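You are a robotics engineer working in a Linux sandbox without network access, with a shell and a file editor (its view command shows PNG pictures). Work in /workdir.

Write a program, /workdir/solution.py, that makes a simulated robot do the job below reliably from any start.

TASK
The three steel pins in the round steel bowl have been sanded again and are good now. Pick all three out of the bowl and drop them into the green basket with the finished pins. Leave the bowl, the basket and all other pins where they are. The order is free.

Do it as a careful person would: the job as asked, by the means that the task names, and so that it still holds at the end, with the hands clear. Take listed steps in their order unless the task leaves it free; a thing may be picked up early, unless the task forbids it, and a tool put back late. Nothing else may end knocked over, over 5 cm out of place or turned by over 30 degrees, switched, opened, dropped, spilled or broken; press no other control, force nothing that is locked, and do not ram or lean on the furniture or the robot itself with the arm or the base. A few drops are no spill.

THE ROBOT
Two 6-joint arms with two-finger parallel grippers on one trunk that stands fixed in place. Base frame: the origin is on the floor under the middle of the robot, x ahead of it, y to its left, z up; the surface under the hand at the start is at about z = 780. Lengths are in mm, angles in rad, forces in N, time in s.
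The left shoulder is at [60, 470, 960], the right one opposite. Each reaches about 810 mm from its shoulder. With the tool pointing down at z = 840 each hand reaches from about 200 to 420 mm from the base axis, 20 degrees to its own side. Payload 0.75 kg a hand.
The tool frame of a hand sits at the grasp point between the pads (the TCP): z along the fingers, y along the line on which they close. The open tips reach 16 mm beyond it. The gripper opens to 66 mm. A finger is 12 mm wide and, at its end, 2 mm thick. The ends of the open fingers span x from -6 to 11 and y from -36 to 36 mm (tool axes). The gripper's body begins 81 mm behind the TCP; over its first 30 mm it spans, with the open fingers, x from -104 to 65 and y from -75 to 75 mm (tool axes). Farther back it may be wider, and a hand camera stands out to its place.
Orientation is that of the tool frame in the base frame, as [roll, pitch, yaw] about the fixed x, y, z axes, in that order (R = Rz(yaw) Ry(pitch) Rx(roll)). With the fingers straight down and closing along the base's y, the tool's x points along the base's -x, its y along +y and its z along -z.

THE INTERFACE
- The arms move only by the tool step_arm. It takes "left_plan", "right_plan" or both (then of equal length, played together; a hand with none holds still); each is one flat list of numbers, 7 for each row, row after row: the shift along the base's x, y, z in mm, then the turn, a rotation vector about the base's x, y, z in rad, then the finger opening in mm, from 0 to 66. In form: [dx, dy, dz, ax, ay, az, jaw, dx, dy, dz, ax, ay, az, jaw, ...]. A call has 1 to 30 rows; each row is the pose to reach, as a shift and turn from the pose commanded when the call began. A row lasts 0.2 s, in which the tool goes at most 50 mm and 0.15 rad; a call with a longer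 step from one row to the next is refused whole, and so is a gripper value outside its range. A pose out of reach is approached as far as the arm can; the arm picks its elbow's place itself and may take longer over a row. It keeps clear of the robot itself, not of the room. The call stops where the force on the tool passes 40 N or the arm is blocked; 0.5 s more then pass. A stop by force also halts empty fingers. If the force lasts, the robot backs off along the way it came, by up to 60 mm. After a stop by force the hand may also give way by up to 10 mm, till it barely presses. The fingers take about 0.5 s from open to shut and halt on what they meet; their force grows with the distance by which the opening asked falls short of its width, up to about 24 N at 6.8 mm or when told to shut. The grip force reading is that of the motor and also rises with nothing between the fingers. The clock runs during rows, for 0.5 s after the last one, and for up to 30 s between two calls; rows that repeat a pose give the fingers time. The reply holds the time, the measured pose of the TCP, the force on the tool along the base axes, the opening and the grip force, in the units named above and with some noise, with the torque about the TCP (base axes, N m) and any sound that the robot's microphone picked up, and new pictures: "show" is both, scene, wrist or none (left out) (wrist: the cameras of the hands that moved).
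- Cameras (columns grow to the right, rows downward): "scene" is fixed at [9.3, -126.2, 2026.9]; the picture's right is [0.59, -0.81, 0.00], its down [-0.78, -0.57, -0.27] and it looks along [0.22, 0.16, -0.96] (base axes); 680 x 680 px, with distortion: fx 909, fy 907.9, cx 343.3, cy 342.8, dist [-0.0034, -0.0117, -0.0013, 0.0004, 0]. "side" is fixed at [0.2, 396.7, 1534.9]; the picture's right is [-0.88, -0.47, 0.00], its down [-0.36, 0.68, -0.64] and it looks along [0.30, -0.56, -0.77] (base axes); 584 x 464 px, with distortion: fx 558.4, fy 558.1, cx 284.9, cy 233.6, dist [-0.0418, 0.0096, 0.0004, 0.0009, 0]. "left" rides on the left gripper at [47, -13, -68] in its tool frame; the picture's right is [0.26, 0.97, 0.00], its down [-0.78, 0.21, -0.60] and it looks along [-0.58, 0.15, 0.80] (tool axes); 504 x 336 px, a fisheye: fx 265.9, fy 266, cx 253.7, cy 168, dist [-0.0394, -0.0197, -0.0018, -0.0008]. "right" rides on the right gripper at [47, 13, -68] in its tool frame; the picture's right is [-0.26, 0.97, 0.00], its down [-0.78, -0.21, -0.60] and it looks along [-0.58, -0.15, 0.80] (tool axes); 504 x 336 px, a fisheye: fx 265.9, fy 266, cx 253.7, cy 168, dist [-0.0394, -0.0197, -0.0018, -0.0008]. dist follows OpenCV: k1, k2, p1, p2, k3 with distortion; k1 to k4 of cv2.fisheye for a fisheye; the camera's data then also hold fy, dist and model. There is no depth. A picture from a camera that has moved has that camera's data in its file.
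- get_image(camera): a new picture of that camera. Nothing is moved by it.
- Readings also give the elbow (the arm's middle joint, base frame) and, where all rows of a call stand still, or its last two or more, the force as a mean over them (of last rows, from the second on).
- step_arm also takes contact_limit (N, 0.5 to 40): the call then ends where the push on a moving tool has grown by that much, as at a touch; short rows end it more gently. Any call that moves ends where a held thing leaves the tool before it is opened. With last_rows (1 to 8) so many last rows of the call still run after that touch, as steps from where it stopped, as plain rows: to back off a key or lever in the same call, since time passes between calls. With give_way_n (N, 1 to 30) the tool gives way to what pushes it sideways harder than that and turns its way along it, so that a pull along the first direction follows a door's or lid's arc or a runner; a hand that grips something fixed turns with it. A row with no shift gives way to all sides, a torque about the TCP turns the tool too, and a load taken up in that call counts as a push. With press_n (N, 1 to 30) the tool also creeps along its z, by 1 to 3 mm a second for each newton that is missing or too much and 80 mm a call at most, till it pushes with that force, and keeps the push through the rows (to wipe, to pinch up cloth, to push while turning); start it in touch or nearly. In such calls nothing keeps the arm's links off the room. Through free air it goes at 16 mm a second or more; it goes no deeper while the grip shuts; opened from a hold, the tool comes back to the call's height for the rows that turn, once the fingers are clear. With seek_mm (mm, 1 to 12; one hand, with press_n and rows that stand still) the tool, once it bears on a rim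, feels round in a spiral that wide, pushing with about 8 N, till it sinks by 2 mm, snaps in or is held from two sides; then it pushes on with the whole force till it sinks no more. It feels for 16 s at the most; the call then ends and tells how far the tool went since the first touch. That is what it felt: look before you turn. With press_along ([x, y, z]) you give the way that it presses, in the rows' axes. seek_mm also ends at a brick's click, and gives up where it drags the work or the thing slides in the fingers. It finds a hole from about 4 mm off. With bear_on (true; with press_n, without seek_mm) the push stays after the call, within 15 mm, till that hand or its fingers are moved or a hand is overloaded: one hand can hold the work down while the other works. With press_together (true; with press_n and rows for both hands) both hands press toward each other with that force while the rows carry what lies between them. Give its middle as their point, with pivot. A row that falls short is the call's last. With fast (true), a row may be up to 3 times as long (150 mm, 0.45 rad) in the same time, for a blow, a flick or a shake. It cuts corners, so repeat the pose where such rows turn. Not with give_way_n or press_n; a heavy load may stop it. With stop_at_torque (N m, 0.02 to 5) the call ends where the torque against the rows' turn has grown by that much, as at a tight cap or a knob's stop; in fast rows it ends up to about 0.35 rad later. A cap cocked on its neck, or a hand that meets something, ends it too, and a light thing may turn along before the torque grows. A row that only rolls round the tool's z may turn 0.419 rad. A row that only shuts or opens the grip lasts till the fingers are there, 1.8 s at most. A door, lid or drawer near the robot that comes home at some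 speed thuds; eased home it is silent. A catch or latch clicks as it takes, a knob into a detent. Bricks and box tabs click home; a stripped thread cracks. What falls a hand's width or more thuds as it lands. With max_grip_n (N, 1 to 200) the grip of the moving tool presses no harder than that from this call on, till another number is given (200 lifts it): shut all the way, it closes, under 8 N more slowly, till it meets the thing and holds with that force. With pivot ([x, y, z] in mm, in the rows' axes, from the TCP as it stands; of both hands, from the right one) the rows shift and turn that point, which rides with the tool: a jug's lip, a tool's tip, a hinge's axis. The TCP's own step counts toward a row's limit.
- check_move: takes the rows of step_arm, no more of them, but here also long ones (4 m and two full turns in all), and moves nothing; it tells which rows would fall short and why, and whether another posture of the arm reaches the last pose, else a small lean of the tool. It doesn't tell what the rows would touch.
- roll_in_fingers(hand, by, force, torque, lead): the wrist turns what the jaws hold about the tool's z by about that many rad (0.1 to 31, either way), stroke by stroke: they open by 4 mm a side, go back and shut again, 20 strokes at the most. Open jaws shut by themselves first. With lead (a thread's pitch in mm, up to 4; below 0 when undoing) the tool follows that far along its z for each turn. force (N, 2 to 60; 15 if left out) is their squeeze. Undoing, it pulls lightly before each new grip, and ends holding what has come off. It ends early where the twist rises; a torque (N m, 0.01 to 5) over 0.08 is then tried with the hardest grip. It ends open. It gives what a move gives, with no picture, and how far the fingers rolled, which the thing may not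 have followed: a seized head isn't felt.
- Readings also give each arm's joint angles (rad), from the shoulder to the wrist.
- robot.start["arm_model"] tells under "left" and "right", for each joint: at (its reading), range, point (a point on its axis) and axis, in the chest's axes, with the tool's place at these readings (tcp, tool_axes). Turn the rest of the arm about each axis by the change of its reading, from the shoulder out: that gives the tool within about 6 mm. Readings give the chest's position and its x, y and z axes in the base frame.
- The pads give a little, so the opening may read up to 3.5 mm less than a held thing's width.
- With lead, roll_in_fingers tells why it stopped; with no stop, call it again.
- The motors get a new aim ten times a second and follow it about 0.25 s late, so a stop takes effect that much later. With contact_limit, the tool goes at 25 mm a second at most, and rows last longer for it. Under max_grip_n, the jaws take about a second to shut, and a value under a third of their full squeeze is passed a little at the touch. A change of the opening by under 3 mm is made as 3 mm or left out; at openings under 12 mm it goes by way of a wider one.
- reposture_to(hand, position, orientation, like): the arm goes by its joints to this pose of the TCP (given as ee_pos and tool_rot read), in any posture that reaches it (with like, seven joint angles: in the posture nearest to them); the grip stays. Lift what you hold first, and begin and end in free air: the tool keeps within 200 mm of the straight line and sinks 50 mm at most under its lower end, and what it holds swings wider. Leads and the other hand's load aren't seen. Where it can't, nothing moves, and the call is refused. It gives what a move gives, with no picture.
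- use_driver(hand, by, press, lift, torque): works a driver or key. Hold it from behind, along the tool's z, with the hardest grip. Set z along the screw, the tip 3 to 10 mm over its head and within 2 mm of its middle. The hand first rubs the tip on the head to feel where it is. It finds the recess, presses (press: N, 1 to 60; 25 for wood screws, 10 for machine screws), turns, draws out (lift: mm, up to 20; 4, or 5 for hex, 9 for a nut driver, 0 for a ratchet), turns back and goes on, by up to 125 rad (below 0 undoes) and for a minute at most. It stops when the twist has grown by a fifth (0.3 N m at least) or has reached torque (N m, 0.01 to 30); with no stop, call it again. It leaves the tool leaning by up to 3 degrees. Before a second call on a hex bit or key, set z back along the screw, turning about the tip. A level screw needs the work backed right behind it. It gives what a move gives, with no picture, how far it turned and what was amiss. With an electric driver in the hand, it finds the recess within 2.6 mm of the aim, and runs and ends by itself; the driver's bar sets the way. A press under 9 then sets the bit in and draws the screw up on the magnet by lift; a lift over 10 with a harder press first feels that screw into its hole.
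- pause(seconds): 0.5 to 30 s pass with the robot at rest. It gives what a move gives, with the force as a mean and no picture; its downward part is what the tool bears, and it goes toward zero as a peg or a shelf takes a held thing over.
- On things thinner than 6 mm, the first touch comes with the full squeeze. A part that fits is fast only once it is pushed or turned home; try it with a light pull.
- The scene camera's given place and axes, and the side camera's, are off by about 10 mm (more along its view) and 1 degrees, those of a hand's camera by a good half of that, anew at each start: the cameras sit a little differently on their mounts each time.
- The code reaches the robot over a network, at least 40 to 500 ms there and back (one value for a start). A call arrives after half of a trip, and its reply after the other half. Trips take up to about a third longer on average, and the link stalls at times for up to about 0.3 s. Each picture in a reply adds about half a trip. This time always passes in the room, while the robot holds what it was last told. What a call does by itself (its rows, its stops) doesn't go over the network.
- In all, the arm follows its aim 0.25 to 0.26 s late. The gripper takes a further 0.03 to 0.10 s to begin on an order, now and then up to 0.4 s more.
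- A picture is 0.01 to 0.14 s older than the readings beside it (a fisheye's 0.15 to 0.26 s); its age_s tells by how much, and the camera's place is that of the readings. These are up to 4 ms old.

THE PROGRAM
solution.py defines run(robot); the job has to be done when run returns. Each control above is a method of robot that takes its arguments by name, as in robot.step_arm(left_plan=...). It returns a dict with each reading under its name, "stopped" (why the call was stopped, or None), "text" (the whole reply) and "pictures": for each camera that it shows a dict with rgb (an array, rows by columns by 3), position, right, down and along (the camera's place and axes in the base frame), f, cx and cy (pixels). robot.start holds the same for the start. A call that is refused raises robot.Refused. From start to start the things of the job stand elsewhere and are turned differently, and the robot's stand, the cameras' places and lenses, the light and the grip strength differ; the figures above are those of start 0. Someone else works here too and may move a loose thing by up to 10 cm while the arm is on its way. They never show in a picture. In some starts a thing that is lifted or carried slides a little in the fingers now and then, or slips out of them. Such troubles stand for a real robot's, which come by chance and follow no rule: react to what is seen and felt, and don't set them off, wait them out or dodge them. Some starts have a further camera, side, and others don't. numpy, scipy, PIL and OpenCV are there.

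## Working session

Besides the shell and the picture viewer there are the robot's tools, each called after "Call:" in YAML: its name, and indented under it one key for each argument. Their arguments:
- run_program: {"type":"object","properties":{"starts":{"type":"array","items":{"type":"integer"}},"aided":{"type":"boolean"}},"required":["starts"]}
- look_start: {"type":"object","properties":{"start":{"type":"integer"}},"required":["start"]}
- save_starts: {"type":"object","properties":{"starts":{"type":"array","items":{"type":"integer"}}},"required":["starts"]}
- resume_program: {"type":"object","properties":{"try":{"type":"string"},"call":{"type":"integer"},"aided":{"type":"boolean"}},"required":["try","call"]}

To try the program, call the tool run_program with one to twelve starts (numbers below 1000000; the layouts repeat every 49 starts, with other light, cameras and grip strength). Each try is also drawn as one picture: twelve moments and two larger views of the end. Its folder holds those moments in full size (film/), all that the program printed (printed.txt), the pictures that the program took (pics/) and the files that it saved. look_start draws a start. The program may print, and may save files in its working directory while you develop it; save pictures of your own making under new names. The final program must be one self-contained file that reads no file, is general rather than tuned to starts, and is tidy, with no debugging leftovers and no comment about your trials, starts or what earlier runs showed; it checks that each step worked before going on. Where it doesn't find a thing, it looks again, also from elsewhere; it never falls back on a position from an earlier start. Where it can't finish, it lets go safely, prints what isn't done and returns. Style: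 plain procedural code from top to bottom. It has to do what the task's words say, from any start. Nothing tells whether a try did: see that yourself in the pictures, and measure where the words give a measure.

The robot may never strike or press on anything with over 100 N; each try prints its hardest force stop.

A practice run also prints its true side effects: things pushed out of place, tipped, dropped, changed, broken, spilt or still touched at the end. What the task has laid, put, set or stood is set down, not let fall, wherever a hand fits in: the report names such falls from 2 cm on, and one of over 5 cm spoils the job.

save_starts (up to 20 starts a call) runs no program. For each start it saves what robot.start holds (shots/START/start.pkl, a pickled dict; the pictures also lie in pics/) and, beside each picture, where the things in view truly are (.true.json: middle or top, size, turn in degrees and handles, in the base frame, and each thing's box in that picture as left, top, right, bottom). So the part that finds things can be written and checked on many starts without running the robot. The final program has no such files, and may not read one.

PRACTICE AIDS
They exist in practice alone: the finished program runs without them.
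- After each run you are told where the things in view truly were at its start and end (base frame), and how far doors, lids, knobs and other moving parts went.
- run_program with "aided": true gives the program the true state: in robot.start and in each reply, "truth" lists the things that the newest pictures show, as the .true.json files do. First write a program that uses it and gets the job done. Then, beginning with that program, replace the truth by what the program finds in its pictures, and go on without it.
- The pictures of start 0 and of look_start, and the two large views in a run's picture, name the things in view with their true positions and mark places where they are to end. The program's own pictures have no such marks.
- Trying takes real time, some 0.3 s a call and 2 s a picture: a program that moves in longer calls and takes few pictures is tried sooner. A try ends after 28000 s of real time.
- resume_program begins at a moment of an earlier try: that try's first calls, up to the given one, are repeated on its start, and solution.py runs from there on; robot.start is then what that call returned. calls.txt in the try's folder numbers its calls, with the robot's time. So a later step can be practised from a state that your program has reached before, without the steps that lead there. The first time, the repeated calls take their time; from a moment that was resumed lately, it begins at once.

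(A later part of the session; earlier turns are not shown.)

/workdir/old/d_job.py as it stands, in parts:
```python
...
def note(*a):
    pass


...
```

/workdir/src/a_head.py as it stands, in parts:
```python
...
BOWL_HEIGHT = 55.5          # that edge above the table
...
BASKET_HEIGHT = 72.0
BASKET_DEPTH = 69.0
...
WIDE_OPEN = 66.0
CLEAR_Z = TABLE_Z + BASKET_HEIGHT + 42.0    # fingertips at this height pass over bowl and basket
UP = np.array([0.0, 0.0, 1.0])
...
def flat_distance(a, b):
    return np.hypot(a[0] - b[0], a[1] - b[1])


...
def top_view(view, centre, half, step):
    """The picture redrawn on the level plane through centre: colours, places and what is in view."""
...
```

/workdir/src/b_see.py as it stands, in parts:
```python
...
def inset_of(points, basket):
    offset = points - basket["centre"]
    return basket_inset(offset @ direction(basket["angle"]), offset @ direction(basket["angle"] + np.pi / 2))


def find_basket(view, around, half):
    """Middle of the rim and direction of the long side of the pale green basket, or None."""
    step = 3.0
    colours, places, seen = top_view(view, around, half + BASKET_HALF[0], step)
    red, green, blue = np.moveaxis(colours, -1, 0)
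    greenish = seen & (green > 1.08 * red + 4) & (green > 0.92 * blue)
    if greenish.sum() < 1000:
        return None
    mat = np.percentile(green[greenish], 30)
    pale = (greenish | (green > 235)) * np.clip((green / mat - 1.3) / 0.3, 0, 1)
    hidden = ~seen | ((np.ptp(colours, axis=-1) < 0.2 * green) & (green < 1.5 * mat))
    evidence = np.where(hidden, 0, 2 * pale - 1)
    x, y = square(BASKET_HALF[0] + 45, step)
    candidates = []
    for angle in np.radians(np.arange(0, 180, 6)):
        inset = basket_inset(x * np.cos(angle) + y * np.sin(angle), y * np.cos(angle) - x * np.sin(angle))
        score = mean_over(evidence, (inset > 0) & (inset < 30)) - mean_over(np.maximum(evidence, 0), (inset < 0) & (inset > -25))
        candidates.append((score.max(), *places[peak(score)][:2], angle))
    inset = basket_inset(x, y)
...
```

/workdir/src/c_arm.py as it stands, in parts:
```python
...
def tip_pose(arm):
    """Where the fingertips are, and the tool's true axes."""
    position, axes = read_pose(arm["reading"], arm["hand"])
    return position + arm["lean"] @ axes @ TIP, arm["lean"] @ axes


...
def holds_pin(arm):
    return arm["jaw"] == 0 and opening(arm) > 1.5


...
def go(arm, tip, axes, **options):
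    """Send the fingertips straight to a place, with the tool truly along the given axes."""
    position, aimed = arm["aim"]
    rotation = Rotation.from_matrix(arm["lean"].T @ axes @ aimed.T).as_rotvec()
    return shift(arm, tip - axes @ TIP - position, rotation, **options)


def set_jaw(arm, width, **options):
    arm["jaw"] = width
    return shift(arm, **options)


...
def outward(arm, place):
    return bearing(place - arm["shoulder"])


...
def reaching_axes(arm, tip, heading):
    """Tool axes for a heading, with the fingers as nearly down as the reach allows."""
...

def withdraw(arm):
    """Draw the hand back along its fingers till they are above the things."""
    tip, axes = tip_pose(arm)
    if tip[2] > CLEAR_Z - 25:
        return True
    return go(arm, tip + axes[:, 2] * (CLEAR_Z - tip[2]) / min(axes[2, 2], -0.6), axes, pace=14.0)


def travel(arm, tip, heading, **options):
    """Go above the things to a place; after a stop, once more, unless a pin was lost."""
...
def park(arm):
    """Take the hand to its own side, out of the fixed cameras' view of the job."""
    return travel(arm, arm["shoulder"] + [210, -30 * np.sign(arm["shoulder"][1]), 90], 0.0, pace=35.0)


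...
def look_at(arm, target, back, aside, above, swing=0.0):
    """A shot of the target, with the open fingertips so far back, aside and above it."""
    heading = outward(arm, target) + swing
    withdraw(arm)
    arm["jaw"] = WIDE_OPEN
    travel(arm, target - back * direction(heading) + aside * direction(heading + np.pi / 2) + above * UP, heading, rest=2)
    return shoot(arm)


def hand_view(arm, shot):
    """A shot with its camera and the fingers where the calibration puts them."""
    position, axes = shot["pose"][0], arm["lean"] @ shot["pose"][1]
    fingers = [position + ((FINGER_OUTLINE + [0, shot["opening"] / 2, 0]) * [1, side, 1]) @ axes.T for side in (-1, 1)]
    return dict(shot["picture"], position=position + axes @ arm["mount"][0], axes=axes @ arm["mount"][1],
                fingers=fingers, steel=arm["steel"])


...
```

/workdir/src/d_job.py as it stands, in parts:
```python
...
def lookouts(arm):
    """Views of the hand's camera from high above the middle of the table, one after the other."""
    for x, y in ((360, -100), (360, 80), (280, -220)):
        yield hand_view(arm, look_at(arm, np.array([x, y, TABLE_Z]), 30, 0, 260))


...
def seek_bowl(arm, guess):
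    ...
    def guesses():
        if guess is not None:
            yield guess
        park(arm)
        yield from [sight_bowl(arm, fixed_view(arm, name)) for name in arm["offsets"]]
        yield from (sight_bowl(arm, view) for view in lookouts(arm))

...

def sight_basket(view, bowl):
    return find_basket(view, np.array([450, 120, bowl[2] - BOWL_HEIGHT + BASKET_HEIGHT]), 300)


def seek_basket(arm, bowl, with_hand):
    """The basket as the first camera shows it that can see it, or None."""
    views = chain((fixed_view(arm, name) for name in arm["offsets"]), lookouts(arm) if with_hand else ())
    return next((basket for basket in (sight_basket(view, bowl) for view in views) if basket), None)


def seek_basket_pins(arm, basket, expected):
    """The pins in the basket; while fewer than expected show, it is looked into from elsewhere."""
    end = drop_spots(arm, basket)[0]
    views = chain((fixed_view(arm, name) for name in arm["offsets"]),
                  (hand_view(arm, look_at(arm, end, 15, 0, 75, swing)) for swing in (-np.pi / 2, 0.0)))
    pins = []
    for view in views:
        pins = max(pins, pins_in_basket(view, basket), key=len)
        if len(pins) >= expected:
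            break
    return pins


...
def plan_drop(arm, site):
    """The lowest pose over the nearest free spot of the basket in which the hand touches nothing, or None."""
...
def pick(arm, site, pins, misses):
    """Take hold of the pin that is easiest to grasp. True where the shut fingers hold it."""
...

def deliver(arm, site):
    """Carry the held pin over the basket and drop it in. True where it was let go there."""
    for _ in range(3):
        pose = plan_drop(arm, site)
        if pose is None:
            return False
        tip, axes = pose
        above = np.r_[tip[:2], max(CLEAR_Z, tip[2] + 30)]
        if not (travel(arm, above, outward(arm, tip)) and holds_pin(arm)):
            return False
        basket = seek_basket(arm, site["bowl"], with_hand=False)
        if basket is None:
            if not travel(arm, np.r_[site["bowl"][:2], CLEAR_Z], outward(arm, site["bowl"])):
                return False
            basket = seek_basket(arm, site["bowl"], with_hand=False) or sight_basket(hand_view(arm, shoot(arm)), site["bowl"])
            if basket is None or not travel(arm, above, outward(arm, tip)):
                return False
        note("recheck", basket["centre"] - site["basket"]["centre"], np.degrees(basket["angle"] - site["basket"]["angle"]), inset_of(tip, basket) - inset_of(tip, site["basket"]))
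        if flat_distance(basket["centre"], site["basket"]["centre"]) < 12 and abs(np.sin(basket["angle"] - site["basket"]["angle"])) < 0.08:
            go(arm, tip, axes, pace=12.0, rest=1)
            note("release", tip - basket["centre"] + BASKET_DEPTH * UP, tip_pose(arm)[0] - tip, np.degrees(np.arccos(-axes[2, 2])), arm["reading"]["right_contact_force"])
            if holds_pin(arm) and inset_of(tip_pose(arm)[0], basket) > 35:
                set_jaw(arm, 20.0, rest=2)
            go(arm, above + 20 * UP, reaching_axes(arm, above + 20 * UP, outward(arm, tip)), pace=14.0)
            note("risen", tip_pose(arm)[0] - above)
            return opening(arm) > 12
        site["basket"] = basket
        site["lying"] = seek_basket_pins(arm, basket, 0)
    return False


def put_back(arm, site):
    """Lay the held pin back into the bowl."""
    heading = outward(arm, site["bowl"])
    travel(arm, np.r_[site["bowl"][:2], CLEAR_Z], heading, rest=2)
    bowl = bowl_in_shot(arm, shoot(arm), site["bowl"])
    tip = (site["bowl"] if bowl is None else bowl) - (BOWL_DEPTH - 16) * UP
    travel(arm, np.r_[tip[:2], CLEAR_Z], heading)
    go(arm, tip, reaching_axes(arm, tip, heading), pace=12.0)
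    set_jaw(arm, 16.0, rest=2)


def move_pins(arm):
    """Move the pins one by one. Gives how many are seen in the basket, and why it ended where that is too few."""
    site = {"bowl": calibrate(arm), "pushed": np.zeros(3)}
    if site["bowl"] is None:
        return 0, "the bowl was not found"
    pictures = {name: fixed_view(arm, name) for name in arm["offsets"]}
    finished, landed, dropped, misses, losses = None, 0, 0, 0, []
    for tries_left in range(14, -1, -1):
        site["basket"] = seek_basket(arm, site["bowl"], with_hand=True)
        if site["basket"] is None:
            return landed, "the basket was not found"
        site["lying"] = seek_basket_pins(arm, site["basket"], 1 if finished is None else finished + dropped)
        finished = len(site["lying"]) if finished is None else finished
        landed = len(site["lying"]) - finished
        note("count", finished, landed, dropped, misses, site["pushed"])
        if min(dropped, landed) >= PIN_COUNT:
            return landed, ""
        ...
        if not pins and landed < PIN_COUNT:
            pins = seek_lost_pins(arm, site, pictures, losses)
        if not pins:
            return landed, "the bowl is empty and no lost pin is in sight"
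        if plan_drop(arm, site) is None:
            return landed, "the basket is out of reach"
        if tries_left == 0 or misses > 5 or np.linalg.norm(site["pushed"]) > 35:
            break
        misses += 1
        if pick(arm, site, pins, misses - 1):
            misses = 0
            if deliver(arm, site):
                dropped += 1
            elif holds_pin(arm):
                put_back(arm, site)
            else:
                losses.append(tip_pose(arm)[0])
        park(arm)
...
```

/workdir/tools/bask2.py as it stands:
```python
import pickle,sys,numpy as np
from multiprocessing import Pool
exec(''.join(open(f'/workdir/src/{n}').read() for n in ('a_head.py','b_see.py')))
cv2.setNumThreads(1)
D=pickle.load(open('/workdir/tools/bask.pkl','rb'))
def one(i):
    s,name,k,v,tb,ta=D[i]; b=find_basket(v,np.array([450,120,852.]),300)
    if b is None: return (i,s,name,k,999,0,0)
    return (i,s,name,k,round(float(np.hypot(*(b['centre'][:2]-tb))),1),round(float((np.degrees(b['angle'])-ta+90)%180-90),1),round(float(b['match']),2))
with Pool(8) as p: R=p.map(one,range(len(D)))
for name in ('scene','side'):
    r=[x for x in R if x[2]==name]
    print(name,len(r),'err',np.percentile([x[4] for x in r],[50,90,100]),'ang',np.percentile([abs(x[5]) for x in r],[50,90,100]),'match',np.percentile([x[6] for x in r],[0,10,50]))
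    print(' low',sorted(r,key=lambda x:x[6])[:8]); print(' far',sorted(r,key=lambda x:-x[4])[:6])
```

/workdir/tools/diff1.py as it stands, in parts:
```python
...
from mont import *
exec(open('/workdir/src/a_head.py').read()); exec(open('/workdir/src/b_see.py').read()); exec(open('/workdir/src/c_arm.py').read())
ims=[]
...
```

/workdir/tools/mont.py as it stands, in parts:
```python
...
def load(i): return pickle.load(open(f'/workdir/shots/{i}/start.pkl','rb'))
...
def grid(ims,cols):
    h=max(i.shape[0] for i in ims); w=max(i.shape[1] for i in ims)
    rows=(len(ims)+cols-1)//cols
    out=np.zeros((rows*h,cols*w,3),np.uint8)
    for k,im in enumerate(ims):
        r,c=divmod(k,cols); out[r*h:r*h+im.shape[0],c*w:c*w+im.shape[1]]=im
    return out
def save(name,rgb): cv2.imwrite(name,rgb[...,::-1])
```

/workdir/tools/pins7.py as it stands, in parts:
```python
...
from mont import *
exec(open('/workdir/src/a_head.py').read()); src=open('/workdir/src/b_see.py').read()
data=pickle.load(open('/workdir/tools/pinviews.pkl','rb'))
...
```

View /workdir/view/blind.png

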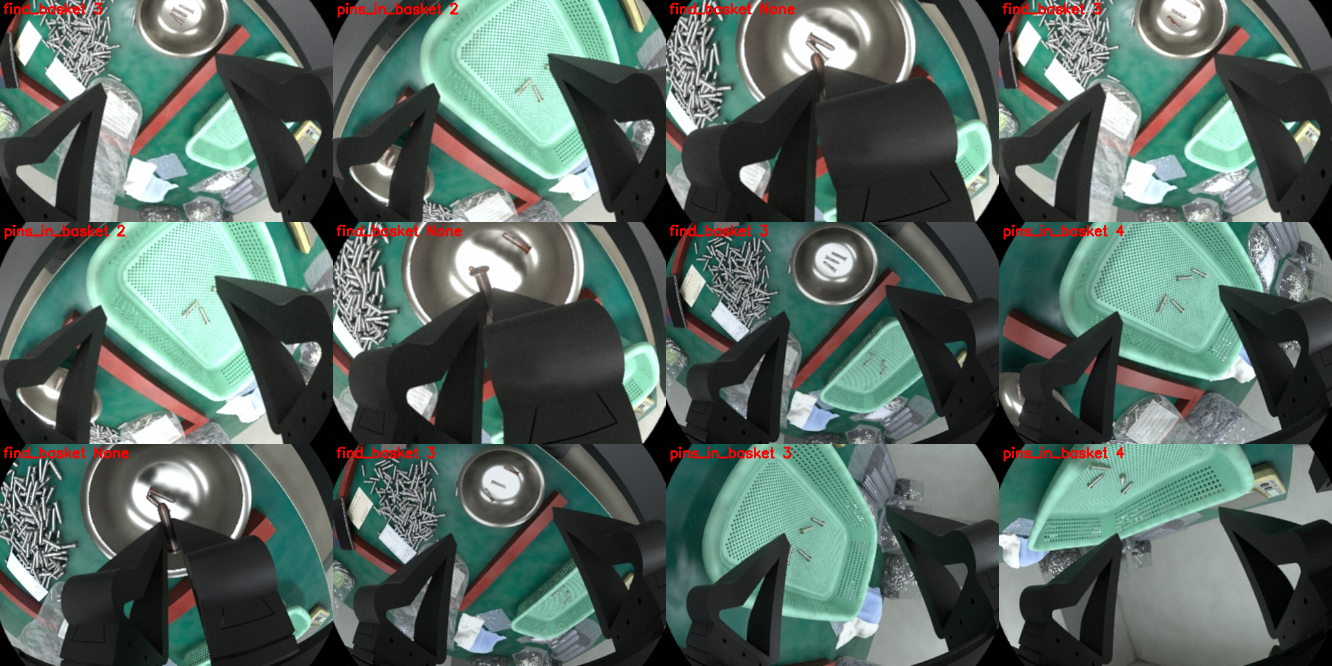

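```bash
cd /workdir && python3 - <<'E'
p='src/d_job.py'; s=open(p).read()
old=s[s.index("def sight_basket(view, bowl):"):s.index("def seek_basket_pins(")]
new='''def seek_basket(arm, bowl, hand_views):
    """The basket as the first view shows it that does, the fixed cameras' coming first, or None."""
    for view in chain((fixed_view(arm, name) for name in arm["offsets"]), hand_views):
        basket = find_basket(view, np.array([450, 120, bowl[2] - BOWL_HEIGHT + BASKET_HEIGHT]), 300)
        if basket is not None:
            return basket
    return None


'''
s=s.replace(old,new)
old=s[s.index("def deliver(arm, site):"):s.index("def put_back(")]
new='''def deliver(arm, site):
    """Carry the held pin over the basket and drop it in. True where it was let go there."""
    for _ in range(3):
        pose = plan_drop(arm, site)
        if pose is None:
            return False
        tip, axes = pose
        above, heading = np.r_[tip[:2], max(CLEAR_Z, tip[2] + 30)], outward(arm, tip)
        if not (travel(arm, above, heading) and holds_pin(arm)):
            return False
        basket = seek_basket(arm, site["bowl"], (hand_view(arm, look_at(arm, above, 0, 0, 90, swing)) for swing in (-1.5, 0.0)))
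        if basket is None:
            return False
        note("recheck", basket["centre"] - site["basket"]["centre"], np.degrees(basket["angle"] - site["basket"]["angle"]), inset_of(tip, basket) - inset_of(tip, site["basket"]))
        if flat_distance(basket["centre"], site["basket"]["centre"]) > 12 or abs(np.sin(basket["angle"] - site["basket"]["angle"])) > 0.08:
            site["basket"], site["lying"] = basket, seek_basket_pins(arm, basket, 0)
            continue
        if tip_pose(arm)[0][2] > above[2] + 40:
            travel(arm, above, heading)
        go(arm, tip, axes, pace=12.0, rest=1)
        note("release", tip - basket["centre"] + BASKET_DEPTH * UP, tip_pose(arm)[0] - tip, np.degrees(np.arccos(-axes[2, 2])), arm["reading"]["right_contact_force"])
        released = holds_pin(arm) and inset_of(tip_pose(arm)[0], basket) > 35
        if released:
            set_jaw(arm, 20.0, rest=2)
        go(arm, above + 25 * UP, reaching_axes(arm, above + 25 * UP, heading), pace=14.0)
        note("risen", tip_pose(arm)[0] - above)
        return released
    return False


'''
s=s.replace(old,new)
s=s.replace('seek_basket(arm, site["bowl"], with_hand=True)','seek_basket(arm, site["bowl"], lookouts(arm))')
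old=s[s.index("        misses += 1\n        if pick("):s.index("        park(arm)\n    return landed, \"a pin could")]
new='''        picked = pick(arm, site, pins, misses)
        misses += 1
        if picked and deliver(arm, site):
            dropped, misses = dropped + 1, 0
        elif holds_pin(arm):
            put_back(arm, site)
        elif picked:
            losses.append(tip_pose(arm)[0])
'''
s=s.replace(old,new)
open(p,'w').write(s)
p='src/c_arm.py'; s=open(p).read()
s=s.replace('''    """A shot of the target, with the open fingertips so far back, aside and above it."""''','''    """A shot of the target, with the fingertips so far back, aside and above it; empty fingers open."""''')
s=s.replace('''    withdraw(arm)
    arm["jaw"] = WIDE_OPEN
''','''    withdraw(arm)
    if not holds_pin(arm):
        arm["jaw"] = WIDE_OPEN
''')
open(p,'w').write(s)
p='src/b_see.py'; s=open(p).read()
s=s.replace("(np.ptp(colours, axis=-1) < 0.2 * green) &","(np.ptp(colours, axis=-1) < 0.2 * green + 5) &")
open(p,'w').write(s)
E
python3 tools/bask2.py | cut -c1-200; python3 - <<'E'
import pickle,sys,numpy as np
sys.path.insert(0,'/workdir/tools'); import mont
exec(''.join(open(f'/workdir/src/{n}').read() for n in ('a_head.py','b_see.py')))
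ims=[]
for r,P in (('57',(286,3,818)),('58',(382,-34,784)),('60',(358,-3,784))):
    L=pickle.load(open(f'/workdir/runs/012_start{r}/log.pkl','rb'))
    k=[i for i,l in enumerate(L) if l[1]=='new_pins']
    vs=[L[k[0]][2][1],L[k[-1]][2][1]]+[l[2][0] for l in L[k[-1]:] if l[1]=='find_pins'][:3]
    for v in vs:
        c,_,_=top_view(v,np.array(P,float),70,0.5); ims.append(c.astype(np.uint8))
mont.save('/workdir/view/lost.png',mont.grid(ims,5))
E
```

```text
scene 124 err [ 4.5  8.7 10.1] ang [0.4 1.2 2. ] match [0.51 0.63 0.8 ]
 low [(150, 8, 'scene', 0, 1.7, -0.5, 0.51), (56, 735003, 'scene', 0, 4.5, -0.3, 0.54), (57, 735003, 'scene', 1, 4.7, -0.3, 0.54), (58, 735003, 'scene', 2, 4.5, -0.4, 0.54), (25, 23, 'scene', 1, 4.7, 
 far [(44, 98004, 'scene', 0, 10.1, 1.0, 0.83), (45, 98004, 'scene', 1, 10.1, 1.1, 0.83), (46, 98004, 'scene', 2, 10.1, 1.0, 0.83), (4, 28, 'scene', 0, 9.7, -0.2, 0.82), (5, 28, 'scene', 1, 9.6, -0.2,
side 36 err [4.45 7.85 9.9 ] ang [0.4 1.  1.3] match [0.59  0.635 0.75 ]
 low [(119, 55, 'side', 0, 7.5, -0.3, 0.59), (39, 20, 'side', 0, 1.9, -0.9, 0.6), (159, 3, 'side', 0, 8.1, -0.8, 0.6), (135, 18, 'side', 0, 2.9, -0.2, 0.62), (23, 24, 'side', 0, 3.0, -0.4, 0.65), (3, 
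 far [(107, 58, 'side', 0, 9.9, 0.9, 0.81), (11, 27, 'side', 0, 8.8, 0.3, 0.83), (159, 3, 'side', 0, 8.1, -0.8, 0.6), (7, 28, 'side', 0, 7.9, 0.4, 0.83), (131, 50, 'side', 0, 7.8, 0.5, 0.8), (83, 2450
```

View /workdir/view/lost.png

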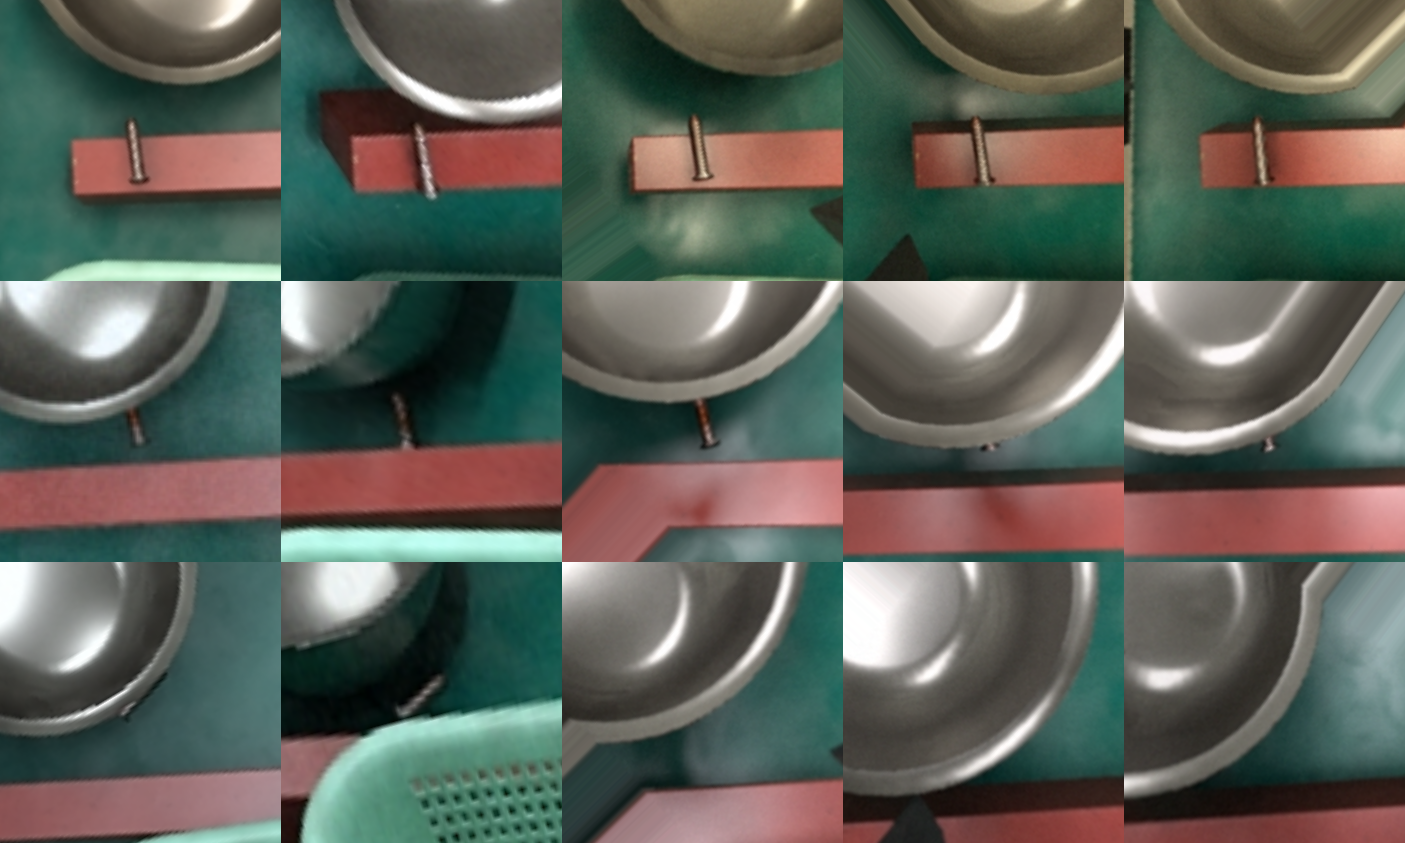

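```bash
cd /workdir && wc -l src/*.py && cat src/a_head.py src/b_see.py
```

```text
  131 src/a_head.py
  282 src/b_see.py
  153 src/c_arm.py
  405 src/d_job.py
  971 total
"""Pick the three pins out of the steel bowl and drop them into the green basket.

A fixed camera finds the bowl and the basket. The hand's camera is calibrated on
its own fingers and on the bowl's rim, and then guides the fingertips to each pin.
Lengths are in mm and angles in rad; places are in the base frame as the arm reads it.
"""
from itertools import chain, combinations, product

import cv2
import numpy as np
from scipy.ndimage import map_coordinates
from scipy.optimize import least_squares, minimize
from scipy.spatial.distance import cdist
from scipy.spatial.transform import Rotation

# The things of the job.
PIN_COUNT = 3
PIN_HALF_LENGTH = 16.0
PIN_AXIS_HEIGHT = 4.0
TABLE_Z = 780.0
BAR_HEIGHT = 33.0           # the red bar between bowl and basket
BOWL_RADIUS = 79.0          # outer edge of the rim
BOWL_HEIGHT = 55.5          # that edge above the table
BOWL_DEPTH = 52.0           # from that edge down to the floor
BASKET_HALF = np.array([177.0, 114.0])
BASKET_CORNER = 60.0
BASKET_HEIGHT = 72.0
BASKET_DEPTH = 69.0
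# Walls: heights from the rim's edge, and how far inside that edge the inner and the outer face lie there.
BOWL_WALL = ([-52.0, -25.0, -10.0, -4.0], [43.0, 22.0, 14.0, 10.0], [38.0, 15.0, 7.0, 0.0])
BASKET_WALL = ([-69.0, -18.0, -12.0], [45.0, 25.0, 22.0], [24.0, 10.0, 0.0])

# The hand, in tool axes.
TIP = np.array([3.5, 0.0, 16.0])    # midway between the fingertips
FINGER_OUTLINE = np.array([[14.5, 15.1, -15.0], [8.4, 0.4, 16.7], [-1.4, -0.1, 15.5], [-11.1, 2.6, -10.9]])
WRIST_TO_TCP = 200.0
WRIST_REACH = 576.0                 # from the shoulder, with the elbow still a little bent
WIDE_OPEN = 66.0

CLEAR_Z = TABLE_Z + BASKET_HEIGHT + 42.0    # fingertips at this height pass over bowl and basket
UP = np.array([0.0, 0.0, 1.0])
FLAT = np.array([1.0, 1.0, 0.0])


# ---------------------------------------------------------------- geometry

def turn(vector):
    return Rotation.from_rotvec(vector).as_matrix()


def direction(angle):
    return np.array([np.cos(angle), np.sin(angle), 0.0])


def bearing(vector):
    return np.arctan2(vector[1], vector[0])


def flat_distance(a, b):
    return np.hypot(a[0] - b[0], a[1] - b[1])


def camera_view(picture):
    """A picture with its camera's axes as the columns of one matrix."""
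    return dict(picture, position=np.array(picture["position"], float),
                axes=np.array([picture["right"], picture["down"], picture["along"]], float).T)


def project(view, points):
    """Pixels of the given points."""
    x, y, z = np.moveaxis((np.asarray(points, float) - view["position"]) @ view["axes"], -1, 0)
    k = view.get("dist", np.zeros(5))
    if view.get("model") == "fisheye":
        radius = np.hypot(x, y) + 1e-9
        angle = np.minimum(np.arctan2(radius, z), 1.4)
        scale = angle * np.polyval([k[3], k[2], k[1], k[0], 1.0], angle ** 2) / radius
        u, v = x * scale, y * scale
    else:
        x, y = x / np.maximum(z, 1.0), y / np.maximum(z, 1.0)
        r2 = np.minimum(x * x + y * y, 1.0)
        scale = np.polyval([k[4], k[1], k[0], 1.0], r2)
        u = x * scale + 2 * k[2] * x * y + k[3] * (r2 + 2 * x * x)
        v = y * scale + 2 * k[3] * x * y + k[2] * (r2 + 2 * y * y)
    return np.stack([view["cx"] + view["f"] * u, view["cy"] + view.get("fy", view["f"]) * v], -1)


def at_height(view, points, z):
    """The points slid along the camera's lines of sight to a height."""
    rays = points - view["position"]
    return view["position"] + rays * (z - view["position"][2]) / rays[..., 2:]


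def sample(image, pixels):
    return map_coordinates(image, [pixels[..., 1], pixels[..., 0]], order=1, mode="nearest")


def in_picture(view, pixels):
    height, width = view["rgb"].shape[:2]
    return ((pixels > 2) & (pixels < [width - 3, height - 3])).all(-1)


def blur(image, sigma):
    return cv2.GaussianBlur(np.asarray(image, np.float32), (0, 0), sigma)


def square(half, step):
    """x and y of a square grid round the origin."""
    line = np.arange(-round(half / step), round(half / step) + 1) * float(step)
    return np.meshgrid(line, line)


def top_view(view, centre, half, step):
    """The picture redrawn on the level plane through centre: colours, places and what is in view."""
    x, y = square(half, step)
    places = np.stack([x, y, 0 * x], -1) + centre
    pixels = project(view, places).astype(np.float32)
    colours = cv2.remap(view["rgb"].astype(np.float32), pixels[..., 0], pixels[..., 1],
                        cv2.INTER_LINEAR, borderMode=cv2.BORDER_REPLICATE)
    return colours, places, in_picture(view, pixels)


def mean_over(image, shape):
    """At each pixel, the mean of the image over the shape laid there."""
    kernel = (shape / shape.sum()).astype(np.float32)
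    return cv2.filter2D(image.astype(np.float32), -1, kernel, borderType=cv2.BORDER_CONSTANT)


def peak(score):
    return np.unravel_index(np.argmax(score), score.shape)


# ---------------------------------------------------------------- finding things in pictures

def find_bowl(view, around, half):
    """Middle of the rim of a smooth, colourless disc of the bowl's size on coloured ground, or None."""
    step = 2.0
    colours, places, seen = top_view(view, around, half + BOWL_RADIUS + 10, step)
    red, green, _ = np.moveaxis(blur(colours, 0.7), -1, 0)
    tint = (green - red) / (green + red + 20)
    light = np.log(green + 20)
    flaws = np.clip(np.abs(light - blur(light, 1.5)) / 0.08, 0, 1) + np.clip((np.abs(tint) - 0.1) / 0.1, 0, 1)
    radius = np.hypot(*square(BOWL_RADIUS, step))
    sizes = BOWL_RADIUS + np.array([-4.0, 0.0, 4.0])
    rings = np.zeros((len(sizes),) + tint.shape, np.float32)

    def shifted(image, offset):
        return np.roll(image, (-round(offset[1] / step), -round(offset[0] / step)), (0, 1))

    for outward in rim_points(np.zeros(3), 1.0)[::3]:
        outside, inside = shifted(tint, 4 * outward), shifted(tint, -4 * outward)
        edge = np.clip(np.abs(outside - inside) / 0.12, 0, 1) * (np.abs(inside) < 0.12) * seen
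        for ring, size in zip(rings, sizes):
            ring += shifted(edge, size * outward) / 40
    score = rings.max(0) - 0.6 * mean_over(flaws, (radius > 45) & (radius < 66))
    score[np.abs(places - around).max(-1) > half] = -1
    best = peak(score)
    return places[best] if score[best] > 0.25 else None


def rim_points(centre, radius=BOWL_RADIUS):
    angles = np.linspace(0, 2 * np.pi, 120, endpoint=False)
    return centre + radius * np.stack([np.cos(angles), np.sin(angles), 0 * angles], -1)


def rim_edges(view, centre, span):
    """Where steel meets colour within span of the expected rim: pixels, their normals, which hold."""
    colours = blur(view["rgb"], 0.8)
    tint = colours[..., 1] - colours[..., 0]
    pixels = np.stack([project(view, rim_points(centre, BOWL_RADIUS + offset))
                       for offset in np.linspace(-span, span, 57)], 1)
    normals = pixels[:, -1] - pixels[:, 0]
    normals /= np.linalg.norm(normals, axis=1, keepdims=True)
    inside, outside = [sample(tint, pixels + side * 1.5 * normals[:, None]) for side in (-1, 1)]
    strength = np.abs(outside - inside) * (np.abs(outside) > np.abs(inside))
    best = strength.argmax(1)
    rows = np.arange(len(best))
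    edges = pixels[rows, best]
    good = (best > 0) & (best < 56) & (strength[rows, best] > 12) & in_picture(view, edges)
    return edges, normals, good & ~behind_fingers(view, edges)


def rim_misfit(view, centre, found):
    edges, normals, good = found
    return ((project(view, rim_points(centre)) - edges) * normals).sum(1)[good]


def fit_rim(view, centre):
    """The rim's middle, with its height, fitted to its edge in the picture, or None."""
    for span in (7.0, 4.0, 2.5):
        found = rim_edges(view, centre, span)
        if found[2].sum() < 30:
            return None
        fit = least_squares(lambda middle: rim_misfit(view, middle, found), centre, loss="cauchy")
        centre = fit.x
    return centre if (np.abs(fit.fun) < 1.5).sum() >= 30 else None


def basket_inset(x, y):
    """How far points, given along and across the basket, lie inside the outer edge of its rim."""
    x, y = np.abs(x) - BASKET_HALF[0] + BASKET_CORNER, np.abs(y) - BASKET_HALF[1] + BASKET_CORNER
    return BASKET_CORNER - np.hypot(np.maximum(x, 0), np.maximum(y, 0)) - np.minimum(np.maximum(x, y), 0)


def inset_of(points, basket):
    offset = points - basket["centre"]
    return basket_inset(offset @ direction(basket["angle"]), offset @ direction(basket["angle"] + np.pi / 2))


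def find_basket(view, around, half):
    """Middle of the rim and direction of the long side of the pale green basket, or None."""
    step = 3.0
    colours, places, seen = top_view(view, around, half + BASKET_HALF[0], step)
    red, green, blue = np.moveaxis(colours, -1, 0)
    greenish = seen & (green > 1.08 * red + 4) & (green > 0.92 * blue)
    if greenish.sum() < 1000:
        return None
    mat = np.percentile(green[greenish], 30)
    pale = (greenish | (green > 235)) * np.clip((green / mat - 1.3) / 0.3, 0, 1)
    hidden = ~seen | ((np.ptp(colours, axis=-1) < 0.2 * green + 5) & (green < 1.5 * mat))
    evidence = np.where(hidden, 0, 2 * pale - 1)
    x, y = square(BASKET_HALF[0] + 45, step)
    candidates = []
    for angle in np.radians(np.arange(0, 180, 6)):
        inset = basket_inset(x * np.cos(angle) + y * np.sin(angle), y * np.cos(angle) - x * np.sin(angle))
        score = mean_over(evidence, (inset > 0) & (inset < 30)) - mean_over(np.maximum(evidence, 0), (inset < 0) & (inset > -25))
        candidates.append((score.max(), *places[peak(score)][:2], angle))
    inset = basket_inset(x, y)
    band = np.abs(inset) < 9
    weight = np.clip(inset[band] / 3, -1, 1)
    smooth = blur(evidence, 0.7)

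    def mismatch(pose):
        middle, angle, scale = pose[:2], pose[2] / 150, 1 + pose[3] / 150
        points = middle + scale * (x[band, None] * direction(angle)[:2] + y[band, None] * direction(angle + np.pi / 2)[:2])
        return 1e-3 * pose[3] ** 2 - np.mean(weight * sample(smooth, (points - places[0, 0, :2]) / step)) / np.abs(weight).mean()

    _, middle_x, middle_y, angle = max(candidates)
    first = np.array([middle_x, middle_y, 150 * angle, 0])
    fit = minimize(mismatch, first, method="Nelder-Mead",
                   options={"initial_simplex": first + 4 * np.eye(5, 4), "xatol": 0.2, "fatol": 1e-3})
    if -fit.fun < 0.3:
        return None
    return {"centre": np.array([fit.x[0], fit.x[1], around[2]]), "angle": fit.x[2] / 150, "match": -fit.fun}


def finger_outline(opening):
    """Points along the outline of both fingers, a point just ahead of each, and the finger's side."""
    corners = FINGER_OUTLINE
    runs = [(corners[0], corners[1], np.linspace(0.04, 0.96, 14)), (corners[1], corners[2], np.linspace(0.15, 0.85, 5)),
            (corners[2], corners[3], np.linspace(0.04, 0.96, 14))]
    points, ahead = [np.vstack([(a + (b - a) * (share[:, None] + lead) + [0, opening / 2, 0]) * [1, side, 1]
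                                for side in (-1, 1) for a, b, share in runs]) for lead in (0.0, 0.01)]
    return points, ahead, np.repeat([-1, 1], len(points) // 2)


def behind_fingers(view, pixels):
    """Which of the pixels show a finger of the hand that carries the camera."""
    hidden = np.zeros(view["rgb"].shape[:2], np.uint8)
    for outline in view.get("fingers", []):
        corners = project(view, outline)
        base = [corners[-1] + 4 * (corners[-1] - corners[-2]), corners[0] + 4 * (corners[0] - corners[1])]
        cv2.fillPoly(hidden, [np.vstack([corners, base]).round().astype(np.int32)], 1)
    return sample(cv2.dilate(hidden, np.ones((5, 5), np.uint8)).astype(np.float32), pixels) > 0.5


def fit_mount(shots, position, axes):
    """The hand camera's true place and axes in the tool frame, from the dark fingers' outlines, or None."""
    def mounted(shot, change):
        return dict(shot["picture"], position=position + change[:3], axes=turn(change[3:]) @ axes)

    def outline_pixels(shot, change):
        points, ahead, side = finger_outline(shot["opening"])
        pixels = project(mounted(shot, change), points)
        along = project(mounted(shot, change), ahead) - pixels
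        along /= np.linalg.norm(along, axis=1, keepdims=True)
        return pixels, np.stack([-along[:, 1], along[:, 0]], -1) * side[:, None]

    def misfit(change):
        parts = [((outline_pixels(shot, change)[0] - edges) * normals).sum(1)[good]
                 for shot, (edges, normals, good) in zip(shots, found)]
        return np.concatenate(parts + [change[:3] / 10, change[3:] / 0.015])

    lights = [blur(shot["picture"]["rgb"].max(2), 0.8) for shot in shots]
    line = np.arange(-21.0, 21.1, 1.5)
    shifts = np.stack(np.meshgrid(line, line, line[::2]), -1).reshape(-1, 3)
    contrast = 0
    for shot, light in zip(shots, lights):
        normals = outline_pixels(shot, np.zeros(6))[1][::2]
        pixels = project(mounted(shot, np.zeros(6)), finger_outline(shot["opening"])[0][::2] - shifts[:, None])
        ratio = (sample(light, pixels + 3.5 * normals) + 12) / (sample(light, pixels - 3.5 * normals) + 12)
        contrast = contrast + np.clip(np.log(ratio), -0.3, 0.6).mean(1)
    change = np.r_[shifts[contrast.argmax()], 0, 0, 0]
    for span in (6.0, 4.0, 2.5):
        found = []
        for shot, light in zip(shots, lights):
            pixels, normals = outline_pixels(shot, change)
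            across = pixels[:, None] + np.linspace(-span, span, 41)[:, None] * normals[:, None]
            inner = sample(light, across - 3 * normals[:, None])
            rise = sample(light, across + normals[:, None]) - sample(light, across - normals[:, None])
            rise *= inner < np.percentile(inner[:, 0], 80) + 15
            best = rise.argmax(1)
            rows = np.arange(len(best))
            found.append((across[rows, best], normals, (best > 0) & (best < 40) & (rise[rows, best] > 12)))
        fit = least_squares(misfit, change, loss="cauchy", f_scale=0.5, x_scale="jac")
        change = fit.x
    if (np.abs(fit.fun) < 1.0).sum() < 30 * len(shots):
        return None
    return position + change[:3], turn(change[3:]) @ axes


def plain_colour(view, centre, half):
    """The colour of the steel round a point, as ratios to its green."""
    colours, _, seen = top_view(view, centre, half, 2.0)
    plain = colours[seen & (colours.max(-1) < 225) & (colours.min(-1) > 30)]
    return np.median(plain / plain[:, 1:2], 0) if len(plain) else np.ones(3)


def redness(colours, steel):
    red, green, blue = np.moveaxis(np.log(blur(colours, 1.0) / steel + 25), -1, 0)
    return red - green - 0.5 * (green - blue)


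def local_median(image, size):
    low, span = image.min(), np.ptp(image) + 1e-6
    return low + span / 255 * cv2.medianBlur(np.round(255 * (image - low) / span).astype(np.uint8), size)


def pin_likeness(colours, steel, step):
    """0 to 1 for each pixel of a top view: a pin is redder than steel or green ground, and paler than red."""
    tone = redness(colours, steel)
    ground = local_median(tone, 2 * round(17 / step) + 1)
    ground[np.abs(ground) < 0.09] = 0
    contrast = np.where(ground > 0.2, ground - tone, tone - ground)
    glare = blur(colours, 1.0).max(-1) > 240
    return ~glare * np.clip((contrast - 0.012 - 0.1 * np.abs(ground)) / (0.045 + 0.3 * np.abs(ground)), 0, 1)


def distance_to_pin(points, pin):
    """Level distance from points to the pin's axis."""
    offset = (points - pin["centre"]) * [1, 1, 0]
    along = np.clip(offset @ direction(pin["angle"]), -PIN_HALF_LENGTH + 1, PIN_HALF_LENGTH - 1)
    return np.linalg.norm(offset - along[..., None] * direction(pin["angle"]), axis=-1)


def trace_pins(likeness, places, allowed):
    """The pin shapes in a top view whose middles lie where that is allowed, clearest first."""
    step = places[0, 1, 0] - places[0, 0, 0]
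    likeness = likeness.astype(np.float32)
    x, y = square(22, step)

    def stencil(angle):
        along = np.abs(x * np.cos(angle) + y * np.sin(angle)) - PIN_HALF_LENGTH
        across = np.abs(y * np.cos(angle) - x * np.sin(angle))
        body = np.clip(2.8 - across, 0, 1) * np.clip(-along, 0, 1)
        flanks = np.clip(1.5 - np.abs(across - 4.7), 0, 1) * (along < -4)
        ends = np.clip(1.5 - np.abs(along - 2), 0, 1) * (across < 2.5)
        return (body / body.sum() - 0.5 * flanks / flanks.sum() - 0.15 * ends / ends.sum()).astype(np.float32)

    def mismatch(pose):
        patch = cv2.getRectSubPix(likeness, x.shape, (float(pose[0]), float(pose[1])))
        return -np.sum(patch * stencil(pose[2] / 20))

    angles = np.radians(np.arange(0, 180, 6))
    stencils = [stencil(angle) for angle in angles]
    pins = []
    while len(pins) < 10:
        scores = allowed * np.array([cv2.filter2D(likeness, -1, kernel, borderType=cv2.BORDER_CONSTANT) for kernel in stencils])
        index, row, column = peak(scores)
        if scores[index, row, column] < 0.33:
            break
        first = np.array([column, row, 20 * angles[index]])
        fit = minimize(mismatch, first, method="Nelder-Mead",
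                       options={"initial_simplex": first + np.eye(4, 3), "xatol": 0.1, "fatol": 1e-3})
        pins.append({"centre": places[0, 0] + step * np.r_[fit.x[:2], 0], "angle": fit.x[2] / 20, "match": -fit.fun})
        likeness[distance_to_pin(places, pins[-1]) < 5.5] = 0
    return pins


def find_pins(view, around, reach):
    """The pins that the hand's camera shows within reach of a point at the height of their axes."""
    step = 0.5
    colours, places, seen = top_view(view, around, reach + 22, step)
    seen &= ~behind_fingers(view, project(view, places))
    light = np.log(colours[..., 1] + 25)
    ribs = blur(np.abs(blur(light, 0.7) - blur(light, 2.0)), 1.5)
    likeness = seen * pin_likeness(colours, view["steel"], step) * np.clip((ribs - 0.01) / 0.02, 0, 1)
    return trace_pins(likeness, places, np.linalg.norm(places - around, axis=-1) <= reach)


def pins_in_basket(view, basket):
    """All the pins on the basket's floor."""
    step = 1.0
    colours, places, seen = top_view(view, basket["centre"] - (BASKET_DEPTH - PIN_AXIS_HEIGHT) * UP, BASKET_HALF[0], step)
    seen &= ~behind_fingers(view, project(view, places))
    inset = inset_of(places, basket)
    return trace_pins(seen * (inset > 22) * pin_likeness(colours, np.ones(3), step), places, inset > 30)


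def new_pins(before, after, around, site):
    """The pin shapes on the table, clear of bowl and basket, that a fixed camera's earlier picture lacks."""
    old, places, seen = top_view(before, around, 140, 1.0)
    change = np.log(blur(top_view(after, around, 140, 1.0)[0], 0.8) + 25) - np.log(blur(old, 0.8) + 25)
    change = np.abs(change - np.median(change, (0, 1))).max(-1)
    bowl, basket = site["bowl"], site["basket"]
    seen &= np.linalg.norm(at_height(after, places, bowl[2]) - bowl, axis=-1) > BOWL_RADIUS
    seen &= inset_of(at_height(after, places, basket["centre"][2]), basket) < 0
    return trace_pins(seen * np.clip((change - local_median(change, 35) - 0.08) / 0.15, 0, 1), places, seen)


def red_places(view, centre):
    """Points on the top of the red bar, which lies level with centre."""
    colours, places, seen = top_view(view, centre, 75, 3.0)
    return places[seen & (redness(colours, view["steel"]) > 0.22)]
```

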